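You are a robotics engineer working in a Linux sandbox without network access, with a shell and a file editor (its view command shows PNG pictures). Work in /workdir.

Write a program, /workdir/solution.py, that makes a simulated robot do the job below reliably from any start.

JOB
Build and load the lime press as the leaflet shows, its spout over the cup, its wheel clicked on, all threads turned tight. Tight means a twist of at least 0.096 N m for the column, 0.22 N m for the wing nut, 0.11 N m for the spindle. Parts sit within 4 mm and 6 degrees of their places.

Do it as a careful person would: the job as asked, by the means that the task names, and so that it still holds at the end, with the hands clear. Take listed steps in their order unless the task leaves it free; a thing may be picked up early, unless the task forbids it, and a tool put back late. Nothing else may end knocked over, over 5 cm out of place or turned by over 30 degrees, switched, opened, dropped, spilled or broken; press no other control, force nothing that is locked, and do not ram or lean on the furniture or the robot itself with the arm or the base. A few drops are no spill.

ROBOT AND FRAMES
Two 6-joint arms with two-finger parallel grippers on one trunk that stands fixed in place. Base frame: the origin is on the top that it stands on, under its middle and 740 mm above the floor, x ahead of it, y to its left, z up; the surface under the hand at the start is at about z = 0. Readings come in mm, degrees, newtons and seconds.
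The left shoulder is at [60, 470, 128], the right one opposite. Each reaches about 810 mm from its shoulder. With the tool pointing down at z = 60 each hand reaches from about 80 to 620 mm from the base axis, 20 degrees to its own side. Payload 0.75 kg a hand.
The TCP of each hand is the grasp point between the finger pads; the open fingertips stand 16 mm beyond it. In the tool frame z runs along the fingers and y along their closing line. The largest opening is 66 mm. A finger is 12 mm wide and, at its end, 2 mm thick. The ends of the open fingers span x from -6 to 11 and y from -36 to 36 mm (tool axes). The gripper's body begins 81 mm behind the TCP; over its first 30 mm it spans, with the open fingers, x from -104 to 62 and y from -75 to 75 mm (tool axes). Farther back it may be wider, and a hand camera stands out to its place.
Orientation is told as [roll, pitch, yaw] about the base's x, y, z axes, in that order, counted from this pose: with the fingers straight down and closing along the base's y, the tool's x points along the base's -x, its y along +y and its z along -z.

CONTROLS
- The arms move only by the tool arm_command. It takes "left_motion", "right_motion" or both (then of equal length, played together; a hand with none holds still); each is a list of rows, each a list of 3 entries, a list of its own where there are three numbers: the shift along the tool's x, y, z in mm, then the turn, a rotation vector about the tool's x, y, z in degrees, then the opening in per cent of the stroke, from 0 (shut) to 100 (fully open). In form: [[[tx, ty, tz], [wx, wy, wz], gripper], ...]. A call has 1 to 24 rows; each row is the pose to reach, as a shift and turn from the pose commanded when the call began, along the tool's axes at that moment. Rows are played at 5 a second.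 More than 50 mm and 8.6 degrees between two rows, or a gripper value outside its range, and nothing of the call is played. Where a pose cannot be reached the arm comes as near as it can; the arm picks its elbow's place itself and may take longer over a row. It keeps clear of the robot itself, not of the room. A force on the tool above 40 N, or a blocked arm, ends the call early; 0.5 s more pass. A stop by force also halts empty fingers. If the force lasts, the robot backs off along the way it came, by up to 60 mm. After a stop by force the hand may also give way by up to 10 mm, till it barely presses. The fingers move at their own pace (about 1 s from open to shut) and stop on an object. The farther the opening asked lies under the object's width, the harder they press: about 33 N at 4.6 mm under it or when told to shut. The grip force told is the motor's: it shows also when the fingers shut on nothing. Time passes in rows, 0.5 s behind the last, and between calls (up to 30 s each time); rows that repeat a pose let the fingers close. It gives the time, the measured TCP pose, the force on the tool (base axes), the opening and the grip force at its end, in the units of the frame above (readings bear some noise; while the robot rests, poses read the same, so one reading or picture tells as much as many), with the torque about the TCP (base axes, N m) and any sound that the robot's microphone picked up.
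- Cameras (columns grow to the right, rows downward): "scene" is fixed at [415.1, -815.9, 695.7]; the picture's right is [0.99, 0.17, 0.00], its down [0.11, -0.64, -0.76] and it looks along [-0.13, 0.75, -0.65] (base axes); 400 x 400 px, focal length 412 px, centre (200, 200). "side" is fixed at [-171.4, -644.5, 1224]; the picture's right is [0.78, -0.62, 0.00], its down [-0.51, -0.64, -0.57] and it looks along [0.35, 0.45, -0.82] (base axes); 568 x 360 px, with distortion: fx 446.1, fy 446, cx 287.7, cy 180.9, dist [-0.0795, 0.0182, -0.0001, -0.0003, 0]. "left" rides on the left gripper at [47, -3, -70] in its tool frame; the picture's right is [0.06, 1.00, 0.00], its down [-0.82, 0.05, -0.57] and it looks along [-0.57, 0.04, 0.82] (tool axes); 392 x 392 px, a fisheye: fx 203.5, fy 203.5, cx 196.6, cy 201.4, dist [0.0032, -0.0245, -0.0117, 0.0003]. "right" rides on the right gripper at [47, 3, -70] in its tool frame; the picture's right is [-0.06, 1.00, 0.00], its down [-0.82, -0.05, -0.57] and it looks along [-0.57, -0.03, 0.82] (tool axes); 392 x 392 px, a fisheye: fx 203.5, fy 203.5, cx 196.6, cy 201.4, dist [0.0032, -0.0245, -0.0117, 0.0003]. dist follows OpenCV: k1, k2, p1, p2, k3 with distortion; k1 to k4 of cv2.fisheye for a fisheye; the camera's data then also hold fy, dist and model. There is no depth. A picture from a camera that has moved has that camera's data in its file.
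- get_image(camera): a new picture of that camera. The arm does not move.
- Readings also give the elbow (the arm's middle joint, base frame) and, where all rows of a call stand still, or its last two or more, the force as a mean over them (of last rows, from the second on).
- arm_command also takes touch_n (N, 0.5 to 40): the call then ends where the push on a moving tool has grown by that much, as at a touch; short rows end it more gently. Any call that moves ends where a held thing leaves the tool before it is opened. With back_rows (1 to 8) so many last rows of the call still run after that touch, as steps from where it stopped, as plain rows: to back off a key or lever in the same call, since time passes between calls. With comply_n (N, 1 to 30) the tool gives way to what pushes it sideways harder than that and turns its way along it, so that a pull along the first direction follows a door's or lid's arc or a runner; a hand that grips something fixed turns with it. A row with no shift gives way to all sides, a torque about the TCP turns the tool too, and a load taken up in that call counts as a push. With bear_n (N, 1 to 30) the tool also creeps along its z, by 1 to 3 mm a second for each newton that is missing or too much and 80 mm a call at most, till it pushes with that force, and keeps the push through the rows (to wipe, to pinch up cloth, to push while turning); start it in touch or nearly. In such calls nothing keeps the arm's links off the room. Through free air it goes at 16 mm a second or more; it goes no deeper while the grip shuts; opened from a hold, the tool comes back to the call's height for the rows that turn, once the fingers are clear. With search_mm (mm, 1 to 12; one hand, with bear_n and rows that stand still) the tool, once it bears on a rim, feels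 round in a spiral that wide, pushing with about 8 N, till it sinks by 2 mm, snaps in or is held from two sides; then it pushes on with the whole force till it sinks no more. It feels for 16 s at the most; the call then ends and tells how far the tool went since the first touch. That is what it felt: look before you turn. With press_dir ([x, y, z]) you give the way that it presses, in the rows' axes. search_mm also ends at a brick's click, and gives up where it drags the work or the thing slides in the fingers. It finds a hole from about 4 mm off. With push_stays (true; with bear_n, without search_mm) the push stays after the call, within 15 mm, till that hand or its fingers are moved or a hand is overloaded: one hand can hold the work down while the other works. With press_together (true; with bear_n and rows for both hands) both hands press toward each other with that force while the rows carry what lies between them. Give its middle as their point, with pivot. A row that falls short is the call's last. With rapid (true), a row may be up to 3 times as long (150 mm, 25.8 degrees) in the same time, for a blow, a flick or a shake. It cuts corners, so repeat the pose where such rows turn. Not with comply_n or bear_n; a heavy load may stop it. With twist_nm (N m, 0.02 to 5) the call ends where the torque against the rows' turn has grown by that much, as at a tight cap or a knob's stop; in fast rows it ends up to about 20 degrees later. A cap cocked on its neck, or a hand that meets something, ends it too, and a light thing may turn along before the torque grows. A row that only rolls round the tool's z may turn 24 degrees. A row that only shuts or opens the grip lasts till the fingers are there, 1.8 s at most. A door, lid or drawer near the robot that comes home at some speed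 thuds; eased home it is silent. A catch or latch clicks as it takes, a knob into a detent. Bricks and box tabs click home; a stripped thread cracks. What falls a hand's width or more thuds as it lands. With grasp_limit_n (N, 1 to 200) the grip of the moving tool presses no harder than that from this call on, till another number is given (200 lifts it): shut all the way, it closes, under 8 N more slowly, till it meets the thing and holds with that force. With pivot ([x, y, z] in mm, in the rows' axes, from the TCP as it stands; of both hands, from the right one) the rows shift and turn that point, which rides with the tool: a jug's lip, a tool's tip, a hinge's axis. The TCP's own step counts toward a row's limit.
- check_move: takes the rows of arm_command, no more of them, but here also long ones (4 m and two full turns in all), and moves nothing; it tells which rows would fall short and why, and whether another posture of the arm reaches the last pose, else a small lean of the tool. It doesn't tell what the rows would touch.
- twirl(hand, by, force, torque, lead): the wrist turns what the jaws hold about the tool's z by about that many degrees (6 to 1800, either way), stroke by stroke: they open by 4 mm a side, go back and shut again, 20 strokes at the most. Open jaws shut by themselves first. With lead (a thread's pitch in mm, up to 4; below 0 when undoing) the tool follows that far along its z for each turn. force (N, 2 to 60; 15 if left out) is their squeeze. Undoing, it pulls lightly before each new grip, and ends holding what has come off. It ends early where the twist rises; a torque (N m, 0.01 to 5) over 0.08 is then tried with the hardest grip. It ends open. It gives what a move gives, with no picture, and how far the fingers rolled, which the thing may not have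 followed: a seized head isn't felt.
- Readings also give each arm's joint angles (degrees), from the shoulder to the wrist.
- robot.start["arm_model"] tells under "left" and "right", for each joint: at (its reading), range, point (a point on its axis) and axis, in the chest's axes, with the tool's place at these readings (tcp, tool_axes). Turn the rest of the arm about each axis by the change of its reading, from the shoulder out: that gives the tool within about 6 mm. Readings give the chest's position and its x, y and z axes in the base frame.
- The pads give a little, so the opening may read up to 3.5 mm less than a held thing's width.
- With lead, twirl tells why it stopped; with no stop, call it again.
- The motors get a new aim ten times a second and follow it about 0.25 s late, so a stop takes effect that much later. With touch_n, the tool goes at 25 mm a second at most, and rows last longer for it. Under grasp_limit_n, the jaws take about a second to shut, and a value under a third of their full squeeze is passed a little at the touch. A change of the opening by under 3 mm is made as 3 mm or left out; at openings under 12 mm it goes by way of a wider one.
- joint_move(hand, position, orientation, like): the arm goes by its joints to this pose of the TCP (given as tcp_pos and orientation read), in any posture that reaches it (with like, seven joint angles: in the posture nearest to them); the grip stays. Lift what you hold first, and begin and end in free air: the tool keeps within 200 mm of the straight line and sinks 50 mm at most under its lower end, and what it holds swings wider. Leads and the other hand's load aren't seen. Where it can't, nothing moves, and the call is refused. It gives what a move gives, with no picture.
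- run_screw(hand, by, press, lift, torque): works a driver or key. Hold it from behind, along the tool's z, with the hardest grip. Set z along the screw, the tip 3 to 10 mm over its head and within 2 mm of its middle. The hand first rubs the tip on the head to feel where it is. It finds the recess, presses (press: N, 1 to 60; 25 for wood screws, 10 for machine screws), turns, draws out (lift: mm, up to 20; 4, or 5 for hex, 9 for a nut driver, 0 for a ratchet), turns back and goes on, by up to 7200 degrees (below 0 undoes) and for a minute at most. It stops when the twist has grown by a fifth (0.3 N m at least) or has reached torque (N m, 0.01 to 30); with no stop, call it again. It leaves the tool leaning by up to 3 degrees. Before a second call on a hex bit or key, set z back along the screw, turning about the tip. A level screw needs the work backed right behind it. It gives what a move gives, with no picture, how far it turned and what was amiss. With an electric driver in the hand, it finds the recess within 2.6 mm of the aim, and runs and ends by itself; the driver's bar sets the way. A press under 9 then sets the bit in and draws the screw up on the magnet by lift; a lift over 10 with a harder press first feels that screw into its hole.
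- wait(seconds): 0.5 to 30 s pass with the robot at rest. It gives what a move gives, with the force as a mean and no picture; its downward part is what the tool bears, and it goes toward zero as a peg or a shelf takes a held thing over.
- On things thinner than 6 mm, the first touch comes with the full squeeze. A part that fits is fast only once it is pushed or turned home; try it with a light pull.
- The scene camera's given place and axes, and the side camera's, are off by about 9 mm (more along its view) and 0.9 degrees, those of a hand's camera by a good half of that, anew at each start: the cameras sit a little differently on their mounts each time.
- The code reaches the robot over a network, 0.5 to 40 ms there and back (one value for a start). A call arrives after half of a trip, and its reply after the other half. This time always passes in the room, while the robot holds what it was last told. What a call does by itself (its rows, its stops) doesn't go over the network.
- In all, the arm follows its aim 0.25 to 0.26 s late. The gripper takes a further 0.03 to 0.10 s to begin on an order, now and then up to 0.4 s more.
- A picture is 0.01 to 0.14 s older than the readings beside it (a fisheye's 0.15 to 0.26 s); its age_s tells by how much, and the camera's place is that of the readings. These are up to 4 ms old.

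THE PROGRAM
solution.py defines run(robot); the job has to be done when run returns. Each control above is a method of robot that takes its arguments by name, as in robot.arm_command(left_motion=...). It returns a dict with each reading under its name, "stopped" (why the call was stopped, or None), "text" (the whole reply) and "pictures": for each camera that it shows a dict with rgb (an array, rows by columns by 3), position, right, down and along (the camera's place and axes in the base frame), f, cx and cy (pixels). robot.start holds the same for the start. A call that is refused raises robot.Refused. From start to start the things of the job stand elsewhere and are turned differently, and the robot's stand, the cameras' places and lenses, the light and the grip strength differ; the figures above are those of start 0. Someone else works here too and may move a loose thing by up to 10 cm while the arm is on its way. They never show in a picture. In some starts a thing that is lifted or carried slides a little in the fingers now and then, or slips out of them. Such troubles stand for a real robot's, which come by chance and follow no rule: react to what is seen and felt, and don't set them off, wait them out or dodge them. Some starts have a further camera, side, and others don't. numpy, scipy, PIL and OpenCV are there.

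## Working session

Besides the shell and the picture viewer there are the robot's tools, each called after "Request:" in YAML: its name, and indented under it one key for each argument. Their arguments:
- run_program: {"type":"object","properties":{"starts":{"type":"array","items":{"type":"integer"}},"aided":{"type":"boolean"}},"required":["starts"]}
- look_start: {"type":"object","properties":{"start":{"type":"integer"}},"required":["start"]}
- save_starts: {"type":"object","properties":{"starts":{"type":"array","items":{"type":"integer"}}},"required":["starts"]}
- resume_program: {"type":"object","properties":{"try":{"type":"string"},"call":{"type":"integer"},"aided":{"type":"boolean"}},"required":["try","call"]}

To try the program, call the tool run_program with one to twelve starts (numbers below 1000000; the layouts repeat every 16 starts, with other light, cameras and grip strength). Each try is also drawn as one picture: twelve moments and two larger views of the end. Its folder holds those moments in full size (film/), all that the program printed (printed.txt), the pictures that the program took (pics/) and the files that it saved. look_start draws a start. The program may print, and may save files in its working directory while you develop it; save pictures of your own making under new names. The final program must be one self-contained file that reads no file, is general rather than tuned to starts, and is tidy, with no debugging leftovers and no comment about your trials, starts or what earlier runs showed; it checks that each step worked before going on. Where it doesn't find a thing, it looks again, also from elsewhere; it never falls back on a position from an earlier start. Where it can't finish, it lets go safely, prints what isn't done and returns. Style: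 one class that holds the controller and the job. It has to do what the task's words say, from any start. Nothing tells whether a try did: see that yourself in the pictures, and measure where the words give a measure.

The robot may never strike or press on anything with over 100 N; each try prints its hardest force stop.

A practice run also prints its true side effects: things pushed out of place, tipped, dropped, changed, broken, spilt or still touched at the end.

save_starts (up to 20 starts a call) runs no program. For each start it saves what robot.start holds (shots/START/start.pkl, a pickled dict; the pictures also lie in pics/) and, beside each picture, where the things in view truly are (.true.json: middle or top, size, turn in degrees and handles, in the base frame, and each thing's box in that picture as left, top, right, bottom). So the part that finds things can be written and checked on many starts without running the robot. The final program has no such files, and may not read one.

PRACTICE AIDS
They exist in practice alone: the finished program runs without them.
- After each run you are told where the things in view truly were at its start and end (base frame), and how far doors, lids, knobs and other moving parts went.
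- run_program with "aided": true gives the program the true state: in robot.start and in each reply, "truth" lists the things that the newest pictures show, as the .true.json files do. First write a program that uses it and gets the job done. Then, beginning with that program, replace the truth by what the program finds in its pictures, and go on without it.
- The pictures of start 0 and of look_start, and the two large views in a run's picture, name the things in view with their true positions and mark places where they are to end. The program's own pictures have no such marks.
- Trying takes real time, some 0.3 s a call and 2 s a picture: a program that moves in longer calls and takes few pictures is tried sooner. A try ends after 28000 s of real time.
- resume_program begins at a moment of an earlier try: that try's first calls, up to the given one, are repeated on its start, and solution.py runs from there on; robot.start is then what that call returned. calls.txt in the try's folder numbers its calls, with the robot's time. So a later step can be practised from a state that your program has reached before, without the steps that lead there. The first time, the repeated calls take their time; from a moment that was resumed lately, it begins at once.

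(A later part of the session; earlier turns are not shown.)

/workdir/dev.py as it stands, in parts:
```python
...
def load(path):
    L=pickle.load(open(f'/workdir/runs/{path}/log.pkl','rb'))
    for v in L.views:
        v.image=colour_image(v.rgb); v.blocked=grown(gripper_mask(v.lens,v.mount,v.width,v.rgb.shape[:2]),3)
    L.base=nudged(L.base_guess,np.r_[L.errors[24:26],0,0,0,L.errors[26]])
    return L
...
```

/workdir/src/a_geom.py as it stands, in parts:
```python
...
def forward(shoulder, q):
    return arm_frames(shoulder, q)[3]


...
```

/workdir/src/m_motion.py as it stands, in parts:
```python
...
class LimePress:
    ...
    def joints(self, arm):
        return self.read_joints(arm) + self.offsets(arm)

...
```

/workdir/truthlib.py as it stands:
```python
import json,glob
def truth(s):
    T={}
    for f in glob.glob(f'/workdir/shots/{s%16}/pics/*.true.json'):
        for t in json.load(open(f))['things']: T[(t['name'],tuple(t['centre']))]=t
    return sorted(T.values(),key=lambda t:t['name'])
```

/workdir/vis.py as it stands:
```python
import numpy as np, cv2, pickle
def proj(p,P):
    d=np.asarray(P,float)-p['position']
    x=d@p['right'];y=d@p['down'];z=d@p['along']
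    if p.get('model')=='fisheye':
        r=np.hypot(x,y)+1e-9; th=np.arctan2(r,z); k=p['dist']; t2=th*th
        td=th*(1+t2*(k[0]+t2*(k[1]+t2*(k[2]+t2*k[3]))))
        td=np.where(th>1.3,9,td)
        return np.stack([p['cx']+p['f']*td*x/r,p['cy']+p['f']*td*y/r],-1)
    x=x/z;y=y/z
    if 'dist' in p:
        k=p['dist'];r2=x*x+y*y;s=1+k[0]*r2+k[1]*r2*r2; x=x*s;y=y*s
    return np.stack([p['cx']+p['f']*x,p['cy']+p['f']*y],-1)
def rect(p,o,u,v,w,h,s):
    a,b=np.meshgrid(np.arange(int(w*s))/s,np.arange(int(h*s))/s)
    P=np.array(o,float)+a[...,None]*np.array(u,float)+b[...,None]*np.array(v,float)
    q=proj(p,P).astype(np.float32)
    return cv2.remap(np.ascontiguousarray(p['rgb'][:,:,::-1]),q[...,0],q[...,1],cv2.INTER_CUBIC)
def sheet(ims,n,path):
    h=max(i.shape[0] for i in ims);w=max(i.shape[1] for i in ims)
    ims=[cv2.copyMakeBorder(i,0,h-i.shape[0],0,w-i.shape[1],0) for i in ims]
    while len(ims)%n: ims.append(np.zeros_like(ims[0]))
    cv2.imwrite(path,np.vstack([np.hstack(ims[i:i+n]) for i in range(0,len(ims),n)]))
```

Request:
run_program:
  starts: [0,1,3,4,10,14]
  aided: true

```text
start 0: the program ran to its end; ended at 970 s after 669 calls; force stops 0; side effects: none; picture: runs/029_start0/film.png
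truly, at the start (base frame, mm): red press base middle [306.0, -30.0, 30.0], turned -90.0 degrees; blue juice cup middle [201.0, 385.0, 18.0], turned -132.0 degrees; juice pan middle [424.0, 347.0, 21.0], turned -123.0 degrees; black drain disc middle [278.0, 328.0, 14.0], turned -166.0 degrees; steel basket middle [445.0, 132.0, 41.0], turned 180.0 degrees; lime slice middle [122.0, 271.0, 6.0], turned -13.0 degrees; lime slice middle [226.0, 148.0, 16.0], turned 130.0 degrees; wooden plunger middle [313.0, 165.0, 38.0], turned -90.0 degrees; red crossbar middle [349.0, -286.0, 31.0], turned -89.0 degrees; washer middle [282.0, -199.0, 22.0], turned -89.0 degrees; washer middle [222.0, -200.0, 22.0], turned -89.0 degrees; column middle [418.0, -201.0, 94.0], turned -89.0 degrees; wing nut middle [387.0, -327.0, 18.0], turned 55.0 degrees; column middle [418.0, -260.0, 94.0], turned -89.0 degrees; wing nut middle [192.0, -387.0, 18.0], turned -53.0 degrees; spindle middle [544.0, -387.0, 12.0], turned -58.0 degrees
truly, at the end (base frame, mm): red press base middle [306.0, -30.0, 30.0], turned -90.0 degrees; blue juice cup middle [259.0, -30.0, 36.0], turned -135.0 degrees; juice pan middle [319.0, -29.0, 66.0], turned -91.0 degrees; black drain disc middle [328.0, -30.0, 67.0], turned 165.0 degrees; steel basket middle [329.0, -31.0, 94.0], turned 165.0 degrees; lime slice middle [331.0, -29.0, 89.0], turned 7.0 degrees; lime slice middle [328.0, -29.0, 77.0], turned 132.0 degrees; wooden plunger middle [330.0, -32.0, 123.0], turned -101.0 degrees; red crossbar middle [328.0, -30.0, 165.0], turned -89.0 degrees; washer middle [282.0, -200.0, 22.0], turned -89.0 degrees; washer middle [248.0, 64.0, 20.0], turned 99.0 degrees; column middle [328.0, 40.0, 102.0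], turned -99.0 degrees; wing nut middle [387.0, -327.0, 18.0], turned 55.0 degrees; column middle [328.0, -100.0, 102.0], turned -59.0 degrees; wing nut middle [192.0, -387.0, 18.0], turned -53.0 degrees; spindle middle [544.0, -387.0, 12.0], turned -58.0 degrees
0)]
== mark 573 t=799 wall=1683 crossbar
  measure washer [ 229.8 -196.    22.5] [0.0, -0.0, 1.0] support 0.79 colour 0.72
  plan washer right lean 20 w 22 cost 23
  last look 0.75 0.73 [-0.1  0.   0.1 -0.2  0.3 -0.1] [-0.2  0.6 -0.4 -0.1 -0.   0. ]
  grasp [-0.8  0.6 -1.4 -0.4  0.1  0.4] w 20.5 f 33.0 [0.2, 0.2, 1.5]
  base False [0. 0. 0.]
  hold 0.77 64 [-0.9 -0.1  0.3  0.   0.6 -0. ]
  sight crossbar 0.61 469 [ 0.  -0.  -0.1  0.1]
  [595 831s] right hand out of reach, approached as far as the arm can: row 1 (row 1: joint 5 at its end (1 is at the shoulder); short by 3.0 mm and 0.0 degrees)
  poke [0. 0.] at [-38.  -62.9  -0.3] reached -6.3 of entry 16.5 [2.9, 4.3, -0.4]
  down to -6.3 [2.9, 4.3, -0.4]
  [601 840s] right hand out of reach, approached as far as the arm can: row 3 (row 3: joint 5 at its end (1 is at the shoulder); short by 4.0 mm and 0.0 degrees)
  base True [0.2 0.9 0.1]
  inspect washer 0.28 0.27 [ 4.7  6.1 -0.1 -0.   0.  -0.4] [ 28.   75.  168.4]
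the washer does not sit in its place.
  measure washer [329.8  50.3 165.8] [-0.0, -0.27, 0.96] support 0.44 colour 0.21
no hand can take the washer.
  measure washer [330.   51.2 160.2] [-0.0, -0.0, 1.0] support 0.88 colour 0.03
no hand can take the washer.
  measure washer [330.1  53.4 159.5] [0.0, 0.0, 1.0] support 0.74 colour 0.02
no hand can take the washer.
  measure washer [331.7  50.3 158.1] [0.0, -0.0, 1.0] support 1.00 colour 0.01
  plan washer left lean 0 w 22 cost 23
  last look 0.21 0.87 [-1.8  1.   1.6 -0.   0.1  0. ] [-0.1 -0.4  0.1  0.  -0.   0. ]
  grasp [-0.  -0.2 -3.2  0.2  0.1 -0.2] w 29.6 f 33.6 [2.2, -2.7, 0.2]
the washer is not in the fingers.
  measure washer [328.5  51.9 158.7] [0.0, -0.0, 1.0] support 0.65 colour 0.00
no hand can take the washer.
                                                                                                                                                                                                                                                                                                                                                                                                                                                                                                                                                                                                                                                                                                                            
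FAILED the washer cannot be fitted

start 1: the program ran to its end; ended at 1555 s after 1077 calls; force stops 0; side effects: none; picture: runs/029_start1/film.png
truly, at the start (base frame, mm): red press base middle [356.0, -30.0, 30.0], turned -90.0 degrees; blue juice cup middle [185.0, 343.0, 18.0], turned -59.0 degrees; juice pan middle [503.0, 354.0, 19.0], turned -152.0 degrees; black drain disc middle [394.0, 328.0, 14.0], turned -31.0 degrees; steel basket middle [493.0, 156.0, 41.0], turned -81.0 degrees; lime slice middle [254.0, 371.0, 6.0], turned -82.0 degrees; lime slice middle [276.0, 148.0, 16.0], turned 130.0 degrees; wooden plunger middle [363.0, 165.0, 38.0], turned -90.0 degrees; red crossbar middle [401.0, -285.0, 31.0], turned -90.0 degrees; washer middle [336.0, -197.0, 22.0], turned -90.0 degrees; washer middle [276.0, -197.0, 22.0], turned -90.0 degrees; column middle [471.0, -200.0, 94.0], turned -90.0 degrees; wing nut middle [515.0, -272.0, 9.0], turned 1.0 degrees; column middle [471.0, -260.0, 94.0], turned -90.0 degrees; wing nut middle [232.0, -394.0, 11.0], turned 102.0 degrees; spindle middle [457.0, -131.0, 12.0], turned 102.0 degrees
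truly, at the end (base frame, mm): red press base middle [356.0, -30.0, 30.0], turned -90.0 degrees; blue juice cup middle [309.0, -31.0, 36.0], turned -45.0 degrees; juice pan middle [370.0, -29.0, 66.0], turned -93.0 degrees; black drain disc middle [380.0, -30.0, 67.0], turned -70.0 degrees; steel basket middle [381.0, -31.0, 94.0], turned -115.0 degrees; lime slice middle [380.0, -33.0, 89.0], turned 39.0 degrees; lime slice middle [378.0, -29.0, 77.0], turned 128.0 degrees; wooden plunger middle [381.0, -32.0, 123.0], turned -104.0 degrees; red crossbar middle [378.0, -31.0, 165.0], turned -90.0 degrees; washer middle [378.0, -100.0, 170.0], turned 17.0 degrees; washer middle [378.0, 41.0, 170.0], turned -120.0 degrees; column middle [378.0, 40.0, 102.0], turned -59.0 degrees; wing nut middle [516.0, -272.0, 8.0], turned 2.0 degrees; column middle [378.0, -100.0, 102.0], turned -75.0 degrees; wing nut middle [389.0, -503.0, 8.0], turned 85.0 degrees; spindle middle [457.0, -131.0, 12.0], turned 102.0 degrees
, 0.8]
no hand can take the nut to its place.
  measure nut [ 389.  -499.6    8.7] [1.0, -0.09, 0.0] support 0.66 colour 0.99
  plan nut right lean 0 w 9.6 cost 9
  last look 0.67 0.78 [ 0.1  0.6  0.7  0.3 -0.   0.5] [ 0.2  0.3  0.4  0.1 -0.   0.3]
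  grasp [ 0.3 -0.2 -1.6 -0.1  0.1 -0. ] w 9.9 f 31.9 [1.5, 0.8, 5.1]
  measure nut [ 389.  -500.2    8.9] [0.99, -0.13, 0.01] support 0.71 colour 0.99
  plan nut right lean 0 w 9.6 cost 9
  last look 0.66 0.79 [0.1 0.4 0.6 0.2 0.1 1. ] [ 0.1  0.2  0.3  0.  -0.   0.4]
  grasp [-1.9 -1.3 -1.8 -0.2  0.1  0.3] w 9.9 f 32.0 [-0.4, -0.1, 0.9]
  measure nut [ 387.7 -500.1   10. ] [0.99, -0.11, -0.01] support 0.65 colour 0.97
  plan nut right lean 0 w 9.6 cost 9
  last look 0.68 0.82 [ 0.2 -0.1 -0.3  0.2 -0.2  0.9] [ 0.1  0.1  0.5  0.1 -0.1  0.2]
  grasp [-0.   0.5 -0.2 -0.1 -0.2  0.2] w 9.6 f 31.9 [1.2, 2.5, 5.5]
no hand can take the nut to its place.
  measure nut [ 390.1 -499.2    8.2] [0.99, -0.12, -0.01] support 0.62 colour 0.98
  plan nut right lean 0 w 9.6 cost 9
  last look 0.57 0.59 [ 0.   0.8  0.7  0.7 -0.4  0.9] [ 0.1  0.4  0.4  0.1 -0.   0.5]
  grasp [ 0.5 -0.1  0.8  0.1 -0.1 -0.2] w 9.6 f 32.2 [0.3, -0.1, -0.4]
  measure nut [ 387.2 -500.2    8.7] [0.99, -0.11, -0.02] support 0.69 colour 0.98
  plan nut right lean 0 w 9.6 cost 9
  last look 0.67 0.78 [ 0.2  0.5  0.7  0.4 -0.2  0.8] [ 0.2  0.2  0.5  0.  -0.1  0.4]
  grasp [ 0.5 -0.6 -0.3 -0.2  0.1 -0.2] w 9.6 f 31.7 [0.0, 1.3, 6.5]
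  measure nut [ 388.6 -500.2    9.3] [0.99, -0.12, -0.0] support 0.63 colour 0.98
  plan nut right lean 0 w 9.6 cost 9
  last look 0.61 0.70 [ 0.3  0.2  0.2  0.3 -0.2  1.8] [ 0.3  0.3  0.2  0.1 -0.1  0.3]
  grasp [ 0.5 -0.  -0.2  0.2 -0.3  0.2] w 9.6 f 31.8 [1.8, 0.1, 0.1]
no hand can take the nut to its place.
                                                                                                                                                                                                                                                                                                                                                                                                                                                                                                                                                                                                                                                                                                                            
FAILED the nut cannot be fitted

start 3: the program ran to its end; ended at 1045 s after 840 calls; force stops 0; side effects: none; picture: runs/029_start3/film.png
truly, at the start (base frame, mm): red press base middle [356.0, 20.0, 30.0], turned -90.0 degrees; blue juice cup middle [198.0, 298.0, 18.0], turned 52.0 degrees; juice pan middle [505.0, 312.0, 24.0], turned -29.0 degrees; black drain disc middle [363.0, 336.0, 14.0], turned -91.0 degrees; steel basket middle [470.0, 197.0, 41.0], turned -91.0 degrees; lime slice middle [242.0, 483.0, 6.0], turned 4.0 degrees; lime slice middle [290.0, 188.0, 16.0], turned 129.0 degrees; wooden plunger middle [377.0, 204.0, 38.0], turned -91.0 degrees; red crossbar middle [401.0, -235.0, 31.0], turned -90.0 degrees; washer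 middle [336.0, -147.0, 22.0], turned -90.0 degrees; washer middle [276.0, -147.0, 22.0], turned -90.0 degrees; column middle [471.0, -150.0, 94.0], turned -90.0 degrees; wing nut middle [336.0, -215.0, 20.0], turned -90.0 degrees; column middle [471.0, -210.0, 94.0], turned -90.0 degrees; wing nut middle [276.0, -215.0, 20.0], turned -90.0 degrees; spindle middle [492.0, -356.0, 19.0], turned -125.0 degrees
truly, at the end (base frame, mm): red press base middle [356.0, 20.0, 30.0], turned -90.0 degrees; blue juice cup middle [310.0, 20.0, 36.0], turned 83.0 degrees; juice pan middle [370.0, 20.0, 66.0], turned -91.0 degrees; black drain disc middle [378.0, 20.0, 67.0], turned -120.0 degrees; steel basket middle [377.0, 20.0, 94.0], turned -120.0 degrees; lime slice middle [374.0, 21.0, 89.0], turned -103.0 degrees; lime slice middle [376.0, 19.0, 77.0], turned 127.0 degrees; wooden plunger middle [378.0, 20.0, 123.0], turned -107.0 degrees; red crossbar middle [311.0, -35.0, 49.0], turned -77.0 degrees; washer middle [336.0, -147.0, 22.0], turned -90.0 degrees; washer middle [276.0, -147.0, 22.0], turned -90.0 degrees; column middle [378.0, 90.0, 102.0], turned -59.0 degrees; wing nut middle [336.0, -215.0, 20.0], turned -90.0 degrees; column middle [379.0, -50.0, 102.0], turned -61.0 degrees; wing nut middle [276.0, -215.0, 20.0], turned -90.0 degrees; spindle middle [493.0, -357.0, 19.0], turned -107.0 degrees
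1.2, -0.8]
  down to -1.5 [1.1, 1.3, 1.0]
  base False [0. 0. 0.]
  base False [0. 0. 0.]
  inspect crossbar 0.14 0.19 [-6.8  4.1  0.9 -1.3 -1.2 -1.1] [ 16.2   4.2 157.4]
the crossbar does not sit in its place.
  measure crossbar [314.8 -18.7 158.6] [0.47, 0.03, 0.88] support 0.16 colour 0.31
  measure crossbar [370.3 114.6  28.1] [-0.0, -0.0, 1.0] support 0.43 colour 0.30
  measure crossbar [365.3 113.2  17.5] [0.0, -0.0, 1.0] support 0.25 colour 0.66
  measure crossbar [343.  122.    0.8] [0.06, -0.23, 0.97] support 0.51 colour 0.20
  measure crossbar [346.8 125.8  10.3] [-0.0, -0.33, 0.95] support 0.35 colour 0.23
  measure crossbar [362.9 110.   12.7] [-0.24, -0.13, 0.96] support 0.17 colour 0.69
  measure crossbar [378.   54.   26.4] [-0.0, 0.0, 1.0] support 0.12 colour 0.84
  measure crossbar [411.7  30.9  25.3] [-0.0, -0.0, 1.0] support 0.37 colour 0.96
no hand can take the crossbar.
  measure crossbar [409.4  38.7  20.8] [0.0, -0.01, 1.0] support 0.36 colour 0.95
no hand can take the crossbar.
  measure crossbar [408.7  38.6  21.4] [0.0, -0.01, 1.0] support 0.33 colour 0.95
  measure crossbar [342.5 130.2   9.7] [0.01, 0.0, 1.0] support 0.36 colour 0.20
  measure crossbar [335.1 130.1   5.5] [0.0, -0.0, 1.0] support 0.31 colour 0.10
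  measure crossbar [338.5 103.   14.7] [-0.01, 0.0, 1.0] support 0.27 colour 0.68
  measure crossbar [383.9 103.4  15.1] [-0.0, -0.0, 1.0] support 0.23 colour 0.89
  measure crossbar [413.7  37.7  31.4] [-0.0, -0.0, 1.0] support 0.37 colour 0.97
no hand can take the crossbar.
  measure crossbar [409.5  29.6  22.3] [0.0, -0.01, 1.0] support 0.35 colour 0.97
no hand can take the crossbar.
  measure crossbar [413.8  37.1  31.5] [0.0, 0.0, 1.0] support 0.36 colour 0.97
no hand can take the crossbar.
                                                                                                                                                                                                                                                                                                                                                                                                                                                                                                                                                                                                                                                                                                                            
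FAILED the crossbar cannot be fitted

start 4: the simulator could not run this start; take another

start 10: the simulator could not run this start; take another

start 14: the simulator could not run this start; take another
```

```bash
cd /workdir; ls runs | tail -8; ls -la runs/029_start4 runs/029_start0 2>/dev/null | head -40; df -h /workdir /tmp | cat; free -m; cut -c1-210 runs/029_start0/printed.txt | head -120
```

```text
027_start5
028_start5
029_start0
029_start1
029_start10
029_start14
029_start3
029_start4
runs/029_start0:
total 48500
drwxr-xr-x  4 agent agent     4096 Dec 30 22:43 .
drwxr-xr-x 63 agent agent     4096 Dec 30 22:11 ..
-rw-r--r--  1 agent agent    14926 Jan  1  1970 calls.txt
drwxr-xr-x  2 agent agent     4096 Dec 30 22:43 film
-rw-r--r--  1 agent agent  1124712 Jan  1  1970 film.png
-rw-r--r--  1 agent agent 48063613 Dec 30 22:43 log.pkl
drwxr-xr-x  2 agent agent    12288 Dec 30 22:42 pics
-rw-r--r--  1 agent agent    11292 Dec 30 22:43 printed.txt
-rw-r--r--  1 agent agent   105665 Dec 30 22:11 solution.py
-rw-r--r--  1 agent agent   307839 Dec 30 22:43 states.pkl

runs/029_start4:
total 144
drwxr-xr-x  4 agent agent   4096 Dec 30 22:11 .
drwxr-xr-x 63 agent agent   4096 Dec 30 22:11 ..
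drwxr-xr-x  2 agent agent  20480 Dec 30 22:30 .link
drwxr-xr-x  2 agent agent   4096 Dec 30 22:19 pics
-rw-r--r--  1 agent agent   5009 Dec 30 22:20 printed.txt
-rw-r--r--  1 agent agent 105665 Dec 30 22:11 solution.py
Filesystem      Size  Used Avail Use% Mounted on
/dev/vda        252G  3.4G   78G   5% /
/dev/vda        252G  3.4G   78G   5% /
               total        used        free      shared  buff/cache   available
Mem:            3984         349        3608          13         249        3635
Swap:              0           0           0
== mark 64 t=88 wall=118 
  measure cup [202.9 387.3  18.8] [-0.0, -0.0, 1.0] support 0.71 colour 0.84
  plan cup left lean 0 w 43.8 cost 3
  last look 0.70 0.80 [ 0.5  0.2 -0.3  0.3 -0.3 -0.1] [ 0.2 -0.1  0.1 -0.1  0.1 -0. ]
  grasp [-0.2  1.  -1.8  0.3  0.3  0.1] w 42.2 f 8.3 [0.2, -0.2, 4.2]
  hold 0.76 212 [-1.2  0.4 -1.5  0.1 -0.6  0. ]
  poke [0. 0.] at [ 0.7 -0.1 10.3] reached 0.6 of entry 7.3 [-2.2, 2.6, 3.7]
  down to 0.6 [-2.2, 2.6, 3.7]
  inspect cup 0.78 0.78 [-1.8  0.   1.5  0.1  0.4 -0. ] [-46.9   0.   19.5]
TRUE cup ([-47.0, 0.0, 36.0], -135.0, 0) [([306.0, -30.0, 30.0], -90.0, 0)]
== mark 99 t=133 wall=163 cup
  measure pan [434.  347.8  20.6] [0.1, 0.24, 0.96] support 0.68 colour 0.81
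  plan pan left lean 0 w 1.6 cost 5
  last look 0.64 0.70 [-0.1 -0.2 -0.4 -0.2 -0.1 -0.2] [-0.3 -0.7 -0.9 -0.7 -0.1  0.6]
  grasp [-0.5 -0.1 -0.3 -0.1 -0.2  0.2] w 2.3 f 32.8 [0.4, 1.0, 4.0]
  hold 0.60 266 [ 1.2  0.3  0.2  0.4 -1.2  2.3]
  poke [0. 0.] at [ 1.8  1.  11.7] reached 2.6 of entry 8.0 [4.1, -5.1, -1.1]
  down to -0.6 [2.1, -4.7, -0.4]
  inspect pan 0.71 0.72 [ 0.4  0.5  0.2 -0.5 -0.5 -1. ] [23.3  0.5 52.2]
TRUE pan ([13.0, 1.0, 66.0], -91.0, 0) [([306.0, -30.0, 30.0], -90.0, 0)]
== mark 131 t=176 wall=213 pan
  measure disc [279.6 331.9  13.8] [0.0, 0.0, 1.0] support 0.85 colour 0.86
  plan disc left lean 0 w 50.6 cost 11
  last look 0.88 0.94 [ 0.3 -0.3  0.  -0.5  0.1  0.2] [ 0.4 -0.1  0.3  0.  -0.   0. ]
  grasp [ 0.7  0.5  0.3  0.1 -0.1  0.1] w 49.8 f 32.7 [-0.2, -0.4, 0.7]
  hold 0.61 128 [ 0.5  0.3  0.1  0.1 -2.1  0. ]
  sight pan 0.63 312 [-0.8  0.1  0.3  1.1]
  poke [0. 0.] at [ 0.3 -0.3 15.2] reached 6.1 of entry 8.0 [2.2, -3.6, 3.3]
  poke [1.1 0.6] at [ 3.  -1.1 20.5] reached 1.0 of entry 8.0 [4.0, -5.2, 4.9]
  down to 1.1 [2.1, -4.4, 7.1]
  inspect disc 0.81 0.80 [ 0.6 -0.2  0.8 -0.1  0.1  0. ] [23.1  0.5 64.3]
TRUE disc ([22.0, 0.0, 67.0], 163.0, 0) [([306.0, -30.0, 30.0], -90.0, 0)]
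== mark 174 t=230 wall=285 disc
  measure basket [450.  137.2  38.7] [0.0, -0.0, 1.0] support 0.54 colour 0.64
  plan basket left lean 10 w 58.4 cost 3
  last look 0.48 0.60 [ 0.9  0.3 -0.4  1.   0.1  0.2] [ 0.8 -1.  -1.  -0.3 -0.3 -0.1]
  grasp [ 0.   0.6 -0.3  0.3 -0.2 -0.1] w 58.5 f 19.2 [-0.7, 1.3, 1.4]
  hold 0.71 261 [ 1.1 -0.4 -4.4  0.7  0.9 -0.2]
  sight disc 0.88 29 [ 0.1 -0.2  0.  -0. ]
  poke [0. 0.] at [ 0.5  0.1 10. ] reached 1.9 of entry 8.0 [-1.4, 1.7, -1.8]
  down to -0.5 [1.0, -2.4, 2.1]
  inspect basket 0.53 0.51 [ 0.9  0.2 -1.7  0.3  0.1  2.6] [24.1  0.4 61.7]
TRUE basket ([22.0, 1.0, 94.0], 164.0, 0) [([306.0, -30.0, 30.0], -90.0, 0)]
== mark 203 t=265 wall=329 basket
  measure lime [230.4 150.7  15.9] [0.0, -0.0, 1.0] support 0.96 colour 0.83
  plan lime left lean 10 w 45.2 cost 3
  last look 0.90 0.94 [ 0.  -0.5 -0.1 -0.2  0.   0.5] [ 0.  -0.6 -0.2 -0.2 -0.1  0. ]
  grasp [0.1 1.1 0.1 0.  0.  0.4] w 43.3 f 3.3 [0.6, -2.4, -0.2]
  hold 0.75 167 [-0.7  0.1 -0.  -0.1  1.1 -0. ]
  sight basket 0.49 137 [-0.4 -1.6 -0.1 -0. ]
  down to 53.4 [-1.5, 2.6, -3.0]
  inspect lime 0.47 0.49 [-2.9  2.1 -0.2  0.   0.   0. ] [20.9  1.  71.2]
TRUE lime ([21.0, 1.0, 77.0], 132.0, 0) [([306.0, -30.0, 30.0], -90.0, 0)]
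== mark 239 t=309 wall=378 lime
  measure lime [125.3 272.7   6.4] [-0.0, 0.0, 1.0] support 0.81 colour 0.80
  plan lime left lean 10 w 45.2 cost 5
  last look 0.81 0.84 [-0.2 -0.3 -0.   0.   0.3 -0. ] [-0.1 -0.6 -0.3 -0.2  0.   0. ]
  grasp [-0.1  1.   0.2 -0.1  0.   0.2] w 43.1 f 3.8 [-0.3, 0.4, 0.8]
  hold 0.69 168 [-1.8  0.1 -0.9 -0.   0.2 -0. ]
  sight basket 0.61 158 [-0.2 -0.2 -0.1  0. ]
  down to 41.8 [3.8, -6.2, 1.4]
  inspect lime 0.54 0.50 [ 2.2  1.7 -0.2  0.   0.  -0.6] [25.8  0.3 83.1]
TRUE lime ([25.0, 1.0, 89.0], 7.0, 0) [([306.0, -30.0, 30.0], -90.0, 0)]
== mark 271 t=346 wall=422 lime
  measure plunger [316.8 169.6  39. ] [-0.0, 0.0, 1.0] support 0.79 colour 0.87
  plan plunger left lean 10 w 17.4 cost 3
  last look 0.82 0.85 [-0.  -0.4  0.  -0.3 -0.2 -0.2] [-0.1 -0.4 -0.1 -0.3 -0.1 -0. ]
  grasp [-0.1 -0.4  0.2 -0.1 -0.1 -0.1] w 16.5 f 32.6 [0.2, 0.0, 3.3]
  hold 0.69 139 [-0.6  0.  -2.3  0.1 -0.8  0. ]
  sight basket 0.57 105 [ 0.   0.2 -0.  -0. ]
  poke [0. 0.] at [-0.  -0.3 33.3] reached 24.5 of entry 30.0 [3.7, -6.7, 1.7]
  down to 1.6 [3.9, -5.2, 1.5]
  inspect plunger 0.63 0.66 [ 2.2 -1.5 -0.4  0.  -0.2 -3.1] [25.7 -2.7 94.9]
TRUE plunger ([24.0, -2.0, 123.0], -101.0, 0) [([306.0, -30.0, 30.0], -90.0, 0)]
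== mark 302 t=385 wall=471 plunger
  measure column [ 424.6 -195.7   94.4] [-0.01, 0.0, 1.0] support 0.62 colour 0.78
  plan column right lean 20 w 19.2 cost 6
  last look 0.61 0.62 [ 0.1  0.1  0.4  0.1 -0.   0.4] [-0.3 -0.1  0.2 -0.   0.2  0. ]
  grasp [ 0.3  0.  -1.6 -0.1 -0.   0.2] w 17.9 f 33.2 [0.8, 2.1, 1.8]
  hold 0.65 234 [ 0.5  0.   1.2 -0.1  0.  -0. ]
  poke [0. 0.] at [-0.3  1.1 20.4] reached 11.3 of entry 16.0 [1.3, 1.5, -0.2]
  down to 5.5 [0.2, 1.7, 3.1]
  wind column left lean 0.0 start -90 friction 0.05
  stroke 0 w 18.2 pull [-1.1 -0.  -2.2] gone 179 total 179 M 0.06 w 18.2 [-0.2 -0.4 -2.7] ([22.0, 70.0, 106.0], 117.0, 0)
  stroke 1 w 18.2 pull [-0.4  0.5 -0. ] gone 180 total 359 M 0.07 w 18.2 [-1.8 -0.3 -0.1] ([22.0, 70.0, 106.0], -63.0, 0)
  stroke 2 w 18.2 pull [ 0.  -0.2  0.3] gone 179 total 538 M 0.07 w 18.2 [-2.  -1.5 -0.2] ([22.0, 70.0, 105.0], 117.0, 0)
  stroke 3 w 18.2 pull [ 0.1 -1.6  1.5] gone 180 total 718 M 0.08 w 18.2 [-0.2 -1.9  1. ] ([22.0, 70.0, 104.0], -64.0, 0)
  stroke 4 w 18.2 pull [ 0.2 -0.8  0.2] gone 179 total 897 M 0.09 w 18.2 [ 1.1 -0.2 -0.3] ([22.0, 70.0, 104.0], 117.0, 0)
  stroke 5 w 18.2 pull [-0.6 -0.5  2. ] gone 179 total 1076 M 0.12 w 18.2 [-1.1 -0.6  1.7] ([22.0, 70.0, 103.0], -63.0, 0)
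  stroke 6 w 18.2 pull [-0.8 -0.8  0.2] gone 180 total 1256 M 0.03 w 18.2 [ 0.7  0.3 -0.4] ([22.0, 70.0, 102.0], 117.0, 0)
  stroke 7 w 18.2 pull [ 0.5  0.  -0.3] gone 180 total 1435 M 0.05 w 18.2 [ 0.7  0.2 -0.7] ([22.0, 70.0, 102.0], -63.0, 0)
  [408 553s] stopped in row 4 (left hand): the torque grew by the amount asked
  stroke 8 w 18.2 pull [-0.9 -0.  -1.1] gone 75 total 1510 M -0.10 w 18.2 [-1.2  1.3 -1.4] ([22.0, 70.0, 102.0], -94.0, 0)
  tighten [0.15, 0.18, 0.23, 0.2, 0.12] w 17.9 ([22.0, 70.0, 102.0], -99.0, 0)
TRUE column ([22.0, 70.0, 102.0], -99.0, 0) [([306.0, -30.0, 30.0], -90.0, 0)]
== mark 423 t=571 wall=1369 column
  measure column [ 425.6 -255.6   94.6] [-0.0, 0.0, 1.0] support 0.66 colour 0.74
  plan column right lean 0 w 19.2 cost 0
  last look 0.62 0.54 [ 0.3  0.  -0.1 -0.  -0.1 -0.1] [-0.   0.1 -0.2  0.   0.   0. ]
  grasp [ 0.1  0.5 -1.1 -0.1  0.1  0.1] w 17.9 f 32.9 [0.8, 0.3, 4.4]
  hold 0.68 186 [-0.8  0.6 -0.5 -0.3 -0.4 -0. ]
  poke [0. 0.] at [-1.  -1.  18.2] reached 10.0 of entry 16.0 [0.9, 0.0, 0.7]
  down to 5.8 [0.5, 2.0, 9.9]
  wind column right lean 0.1 start -90 friction 0.03
  stroke 0 w 18.2 pull [-0.1 -0.3 -0. ] gone 179 total 179 M 0.08 w 18.2 [-1.3  0.3 -0.5] ([22.0, -70.0, 106.0], 121.0, 0)
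  stroke 1 w 18.2 pull [-0.5  0.4  0. ] gone 179 total 359 M 0.02 w 18.2 [-1.   1.  -0.4] ([22.0, -70.0, 105.0], -58.0, 0)
  stroke 2 w 18.2 pull [-1.  -0.1  0.1] gone 180 total 539 M 0.01 w 18.2 [-0.7 -0.4 -0.4] ([22.0, -70.0, 105.0], 122.0, 0)
  stroke 3 w 18.2 pull [-0. -0. -0.] gone 179 total 717 M 0.06 w 18.2 [-0.2  0.2 -0.6] ([22.0, -70.0, 104.0], -56.0, 0)
  stroke 4 w 18.2 pull [ 0.   0.  -0.2] gone 179 total 896 M 0.07 w 18.2 [-2.9  1.9 -0.6] ([22.0, -70.0, 104.0], 125.0, 0)
  stroke 5 w 18.2 pull [-0.  -0.2  0.3] gone 180 total 1076 M 0.09 w 18.2 [-1.8  1.1 -0.3] ([22.0, -70.0, 103.0], -54.0, 0)
  stroke 6 w 18.2 pull [ 0.1 -0.3  1. ] gone 179 total 1255 M 0.02 w 18.2 [-0.4  0.1  0.5] ([22.0, -70.0, 102.0], 127.0, 0)
  stroke 7 w 18.2 pull [0.2 0.1 1.1] gone 180 total 1434 M 0.18 w 18.2 [-1.9  1.2  0.6] ([22.0, -70.0, 102.0], -46.0, 0)
  [530 736s] stopped in row 2 (right hand): the torque grew by the amount asked
  stroke 8 w 18.2 pull [-0.3 -0.2 -0.1] gone 4 total 1439 M -0.11 w 18.4 [-0.2 -0.5 -0.1] ([22.0, -70.0, 102.0], -52.0, 0)
  tighten [0.17, 0.18, 0.2, 0.22, 0.15] w 17.9 ([22.0, -70.0, 102.0], -59.0, 0)
TRUE column ([22.0, -70.0, 102.0], -59.0, 0) [([306.0, -30.0, 30.0], -90.0, 0)]
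== mark 541 t=750 wall=1622 column
  measure crossbar [ 355.8 -281.8   33.1] [0.0, -0.0, 1.0] support 0.78 colour 0.89
  plan crossbar right lean 0 w 30 cost 4
  last look 0.76 0.76 [-0.1 -0.1 -0.  -0.1  0.3 -0.1] [ 0.2  0.   0.1  0.1  0.1 -0.1]
```

```bash
cd /workdir && sed -n 120,135p runs/029_start0/printed.txt | cut -c1-250; awk '$1>=583 && $1<=602' runs/029_start0/calls.txt; python3 - <<'E'
from dev import *
L=load('029_start0')
for i,v in enumerate(L.views):
    if 573<v.n<612: print(i,v.n,v.tag,v.arm.name,v.joints.round(1),v.local,v.errors[v.arm.errors][:6], forward(v.arm.shoulder,v.joints)[:3,3])
import pickle
s=pickle.load(open('shots/0/start.pkl','rb')); print(s['arm_model']['right']['range'])
E
```

```text
  last look 0.76 0.76 [-0.1 -0.1 -0.  -0.1  0.3 -0.1] [ 0.2  0.   0.1  0.1  0.1 -0.1]
  grasp [ 0.4 -0.1 -1.4 -0.1  0.2 -0.1] w 29.4 f 33.0 [0.5, -0.4, 4.8]
  hold 0.83 373 [ 0.2 -0.   0.4  0.2 -0.  -0.1]
  poke [0. 0.] at [ 0.2  0.5 32.6] reached 20.9 of entry 28.5 [3.0, 4.6, -0.5]
  down to 0.9 [1.7, 5.1, -0.1]
  inspect crossbar 0.77 0.78 [ 0.4 -1.   0.9 -0.1 -0.4  0.1] [ 23.3  -1.  157.4]
TRUE crossbar ([23.0, -1.0, 165.0], -90.0, 0) [([306.0, -30.0, 30.0], -90.0, 0)]
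== mark 573 t=799 wall=1683 crossbar
  measure washer [ 229.8 -196.    22.5] [0.0, -0.0, 1.0] support 0.79 colour 0.72
  plan washer right lean 20 w 22 cost 23
  last look 0.75 0.73 [-0.1  0.   0.1 -0.2  0.3 -0.1] [-0.2  0.6 -0.4 -0.1 -0.   0. ]
  grasp [-0.8  0.6 -1.4 -0.4  0.1  0.4] w 20.5 f 33.0 [0.2, 0.2, 1.5]
  base False [0. 0. 0.]
  hold 0.77 64 [-0.9 -0.1  0.3  0.   0.6 -0. ]
  sight crossbar 0.61 469 [ 0.  -0.  -0.1  0.1]
  [595 831s] right hand out of reach, approached as far as the arm can: row 1 (row 1: joint 5 at its end (1 is at the shoulder); short by 3.0 mm and 0.0 degrees)
583 813.6 s arm_command
584 814.9 s wait
585 815.0 s get_image
586 816.8 s arm_command
587 818.1 s arm_command
588 819.6 s arm_command
589 820.9 s arm_command
590 822.4 s arm_command
591 826.7 s arm_command
592 827.9 s wait
593 828.1 s get_image
594 829.7 s arm_command
595 830.6 s arm_command
596 832.2 s arm_command
597 834.0 s arm_command
598 835.9 s arm_command
599 837.6 s arm_command
600 838.7 s arm_command
601 840.0 s arm_command
602 841.3 s arm_command
86 576 look_at right [ 59.5   1.7 117.8  -2.9  62.8 -31.7] [0. 0. 0. 0. 0. 0.] [-0.54 -0.13 -0.13  3.01 -2.27  2.4 ] [ 231.1 -197.    78.5]
87 579 look_at right [ 80.9  -3.4 130.9 -40.5  56.4 102.5] [0. 0. 0. 0. 0. 0.] [-0.54 -0.13 -0.13  3.01 -2.27  2.4 ] [ 212.6 -199.8   80.1]
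88 585 grasp right [ 47.   -4.4 132.8  21.6  45.4 -75.1] [0. 0. 0. 0. 0. 0.] [-0.54 -0.13 -0.13  3.01 -2.27  2.4 ] [ 226.1 -215.2   54.1]
89 593 sight_site right [  58.2   52.    18.4   12.9  125.5 -133.6] [0. 0. 0. 0. 0. 0.] [-0.54 -0.13 -0.13  3.01 -2.27  2.4 ] [293.  -26.2 177.9]
90 604 two_views right [  57.2   49.    18.9   12.6  125.9 -133.7] [-0.02  0.04  0.03 -0.01  0.03  0.01] [-0.54 -0.13 -0.13  3.01 -2.27  2.4 ] [298.2 -35.  202. ]
91 607 look_at right [ 74.1  42.   29.9 -31.4  98.8  63.3] [ 0.01  0.   -0.01  0.01 -0.01  0.  ] [-0.54 -0.1  -0.16  3.01 -2.25  2.39] [310.4  35.  234. ]
[[-175.0, 175.0], [-104.0, 70.0], [0.0, 0.0], [2.0, 178.0], [-175.0, 175.0], [-105.0, 126.0], [-175.0, 175.0]]
```

```bash
cd /workdir && grep -v '^  stroke' runs/029_start3/printed.txt | cut -c1-220 | sed -n '/TRUE plunger/,/does not sit/p'; echo ------; grep -v '^  stroke' runs/029_start1/printed.txt | cut -c1-220 | sed -n '/TRUE crossbar/,$p' | head -50
```

```text
TRUE plunger ([23.0, -2.0, 123.0], -108.0, 0) [([356.0, 20.0, 30.0], -90.0, 0)]
== mark 298 t=380 wall=451 plunger
  measure column [ 468.8 -148.8   92.8] [0.0, 0.0, 1.0] support 0.47 colour 0.77
  plan column right lean 30 w 19.2 cost 9
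  last look 0.50 0.60 [ 0.1 -0.  -0.1 -0.4 -0.1  0.4] [ 0.2  0.7 -0.2 -0.1  0.2  0.1]
  grasp [-0.8 -1.1 -3.6 -0.1  0.3 -0.1] w 17.9 f 33.5 [3.8, 2.4, 0.2]
  hold 0.52 240 [-1.5 -0.1  0.6  0.2 -0.1 -0. ]
  poke [0. 0.] at [-0.2 -0.2 18.6] reached 11.0 of entry 16.0 [3.2, 6.2, -0.5]
  down to 6.4 [3.7, 8.4, -0.8]
  wind column left lean 0.2 start -90 friction 0.05
  [388 526s] stopped in row 8 (left hand): the torque grew by the amount asked
  tighten [0.31, 0.26, 0.19, 0.22, 0.29] w 17.9 ([23.0, 70.0, 102.0], -59.0, 0)
TRUE column ([23.0, 70.0, 102.0], -59.0, 0) [([355.0, 20.0, 30.0], -90.0, 0)]
== mark 403 t=545 wall=1318 column
  measure column [ 468.3 -209.1   93.7] [-0.0, 0.0, 1.0] support 0.47 colour 0.72
  plan column right lean 0 w 19.2 cost 0
  last look 0.36 0.29 [ 0.8 -0.  -1.2 -0.3 -0.2  0. ] [-0.4  0.1  0.  -0.   0.   0. ]
  grasp [-0.3  0.4 -0.5  0.  -0.2  0.3] w 17.9 f 32.1 [-0.9, -1.3, 0.9]
  hold 0.60 181 [ 2.2 -0.6 -1.1  0.3  1.2 -0. ]
  poke [0. 0.] at [-0.7 -0.5 17.6] reached 16.7 of entry 16.0 [2.0, 3.0, 5.4]
  poke [1.7 1. ] at [-0.5 -1.3 17.1] reached 16.5 of entry 16.0 [2.7, 4.1, 6.0]
  poke [0. 2.] at [ 0.5  3.7 17.9] reached 8.8 of entry 16.0 [4.5, 6.1, -0.5]
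  down to 5.7 [2.3, 3.4, 2.9]
  wind column right lean 0.1 start -90 friction 0.03
  [517 724s] stopped in row 8 (right hand): the torque grew by the amount asked
  tighten [0.14, 0.2, 0.2, 0.27, 0.25] w 17.9 ([23.0, -70.0, 102.0], -61.0, 0)
TRUE column ([23.0, -70.0, 102.0], -61.0, 0) [([356.0, 20.0, 30.0], -90.0, 0)]
== mark 532 t=743 wall=1599 column
  measure crossbar [ 397.1 -233.6   32.2] [0.0, 0.0, 1.0] support 0.70 colour 0.89
  plan crossbar right lean 20 w 30 cost 12
  last look 0.72 0.76 [-0.1 -0.   0.  -0.1  0.1 -0. ] [-0.2  0.4 -0.3  0.  -0.1  0.1]
  grasp [ 0.1  0.4  0.4 -0.3  0.1  0. ] w 29.8 f 32.7 [-0.8, -0.2, 0.1]
  base False [0. 0. 0.]
  hold 0.84 360 [-0.4 -0.1  1.7  0.2  0.3 -0.2]
  base False [0. 0. 0.]
  hold 0.81 358 [ 0.3 -0.1 -0.2  0.1 -0.  -0.1]
  poke [0. 0.] at [-0.9  0.1 28.8] reached 22.7 of entry 28.5 [0.0, 1.2, -0.8]
  down to -1.5 [1.1, 1.3, 1.0]
  base False [0. 0. 0.]
  base False [0. 0. 0.]
  inspect crossbar 0.14 0.19 [-6.8  4.1  0.9 -1.3 -1.2 -1.1] [ 16.2   4.2 157.4]
the crossbar does not sit in its place.
------
TRUE crossbar ([22.0, -1.0, 165.0], -90.0, 0) [([356.0, -30.0, 30.0], -90.0, 0)]
== mark 590 t=852 wall=1715 crossbar
  measure washer [ 274.8 -193.8   22.3] [0.0, 0.0, 1.0] support 0.76 colour 0.71
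  plan washer right lean 20 w 22 cost 25
  last look 0.75 0.73 [ 0.   0.3  0.  -0.5  0.2  0. ] [ 0.   0.6 -0.1 -0.1  0.  -0. ]
  grasp [-0.6  0.8  0.   0.1  0.3 -0.1] w 20.8 f 32.2 [1.6, 1.5, -0.6]
  hold 0.66 58 [-0.7 -0.1  0.7  0.   1.  -0. ]
  sight crossbar 0.75 280 [-0.1 -0.3 -0.1  0. ]
  poke [0. 0.] at [-0.4  0.  20. ] reached 10.8 of entry 16.5 [3.4, 6.1, 1.4]
  down to 2.7 [3.0, 6.5, 3.0]
  base False [0. 0. 0.]
  inspect washer 0.63 0.66 [-0.1  1.9  2.1  0.  -0.  -0.4] [ 23.7  70.9 170.4]
TRUE washer ([22.0, 71.0, 170.0], -120.0, 0) [([356.0, -30.0, 30.0], -90.0, 0)]
== mark 623 t=902 wall=1787 washer
  measure washer [ 334.6 -193.8   22.2] [0.0, 0.0, 1.0] support 0.75 colour 0.78
  plan washer right lean 0 w 22 cost 12
  last look 0.76 0.82 [-0.  -0.5  0.5 -0.2  0.1 -0.3] [ 0.1 -0.6 -0.6  0.   0.  -0.1]
  grasp [ 0.1  0.2  0.9 -0.   0.3 -0.1] w 20.8 f 32.1 [1.1, -0.8, 1.4]
  hold 0.71 62 [-0.6  0.2  0.7  0.1  0.6 -0. ]
  sight crossbar 0.58 74 [ 0.2  1.4  0.  -0.2]
  poke [0. 0.] at [ 0.2  0.4 19.4] reached 10.3 of entry 16.5 [4.4, 5.0, 1.9]
  down to 2.2 [3.0, 4.2, 1.4]
  base False [0. 0. 0.]
  inspect washer 0.65 0.82 [ 0.2  0.4 -0.5  0.2 -1.8 -0. ] [ 23.4 -69.2 168. ]
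TRUE washer ([22.0, -70.0, 170.0], 17.0, 0) [([356.0, -30.0, 30.0], -90.0, 0)]
== mark 653 t=949 wall=1847 washer
  measure nut [ 232.3 -391.5   12.5] [0.93, 0.21, 0.29] support 0.69 colour 0.97
  plan nut right lean 46 w 39 cost 22
  last look 0.76 0.86 [ 0.6 -0.  -0.8  0.6 -0.2  1.4] [ 0.4  0.1  0.1  0.  -0.   0.4]
  grasp [ 2.4  2.   5.   0.6 -0.5  0.3] w 0.0 f 22.8 [0.2, 6.4, 18.9]
the nut is not in the fingers.
  measure nut [ 221.9 -379.9   13.7] [-0.06, -0.94, 0.35] support 0.34 colour 0.32
  measure nut [ 213.6 -375.4    9.3] [0.95, 0.31, 0.02] support 0.80 colour 0.78
  measure nut [ 214.1 -375.2    8.7] [0.95, 0.31, 0.03] support 0.83 colour 0.96
  plan nut right lean -30 w 9.6 cost 24
  last look 0.79 0.74 [-0.3  0.8  0.2 -0.2  0.1 -0.6] [-0.2  0.6  0.4  0.  -0.   0.1]
  [697 1007s] right hand out of reach, approached as far as the arm can: row 3 (row 3: the arm would meet the robot's body; short by 4.0 mm and 0.0 degrees)
  grasp [-0.2 -0.5  0.2 -0.  -0.1 -0.4] w 10.4 f 32.4 [-0.2, -0.9, 0.6]
  measure nut [ 387.8 -500.1    8.8] [0.99, -0.1, -0.0] support 0.65 colour 0.99
  plan nut right lean 0 w 9.6 cost 9
  last look 0.70 0.87 [ 0.1  0.5  0.4 -0.3 -0.1 -0.2] [ 0.2  0.2  0.5  0.  -0.  -0. ]
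  grasp [ 0.2 -0.8  0.2 -0.1  0.1 -0.1] w 9.6 f 32.2 [-0.3, -0.4, -0.4]
  measure nut [ 387.8 -500.5   10.1] [0.99, -0.11, -0.01] support 0.63 colour 0.97
  plan nut right lean 0 w 9.6 cost 9
  last look 0.70 0.86 [ 0.6 -0.1 -0.1  0.2 -0.   0.8] [ 0.4  0.1  0.4  0.1 -0.1  0. ]
  grasp [-0.1 -0.6  0.2  0.1 -0.   0. ] w 9.6 f 31.5 [-0.6, -0.5, 0.5]
no hand can take the nut to its place.
  measure nut [ 389.2 -500.4    9.4] [0.99, -0.11, -0.02] support 0.67 colour 0.97
  plan nut right lean 0 w 9.6 cost 9
  last look 0.68 0.73 [ 0.2  0.1  0.1  0.3 -0.3  0.8] [ 0.2  0.1  0.3  0.  -0.1  0.3]
```

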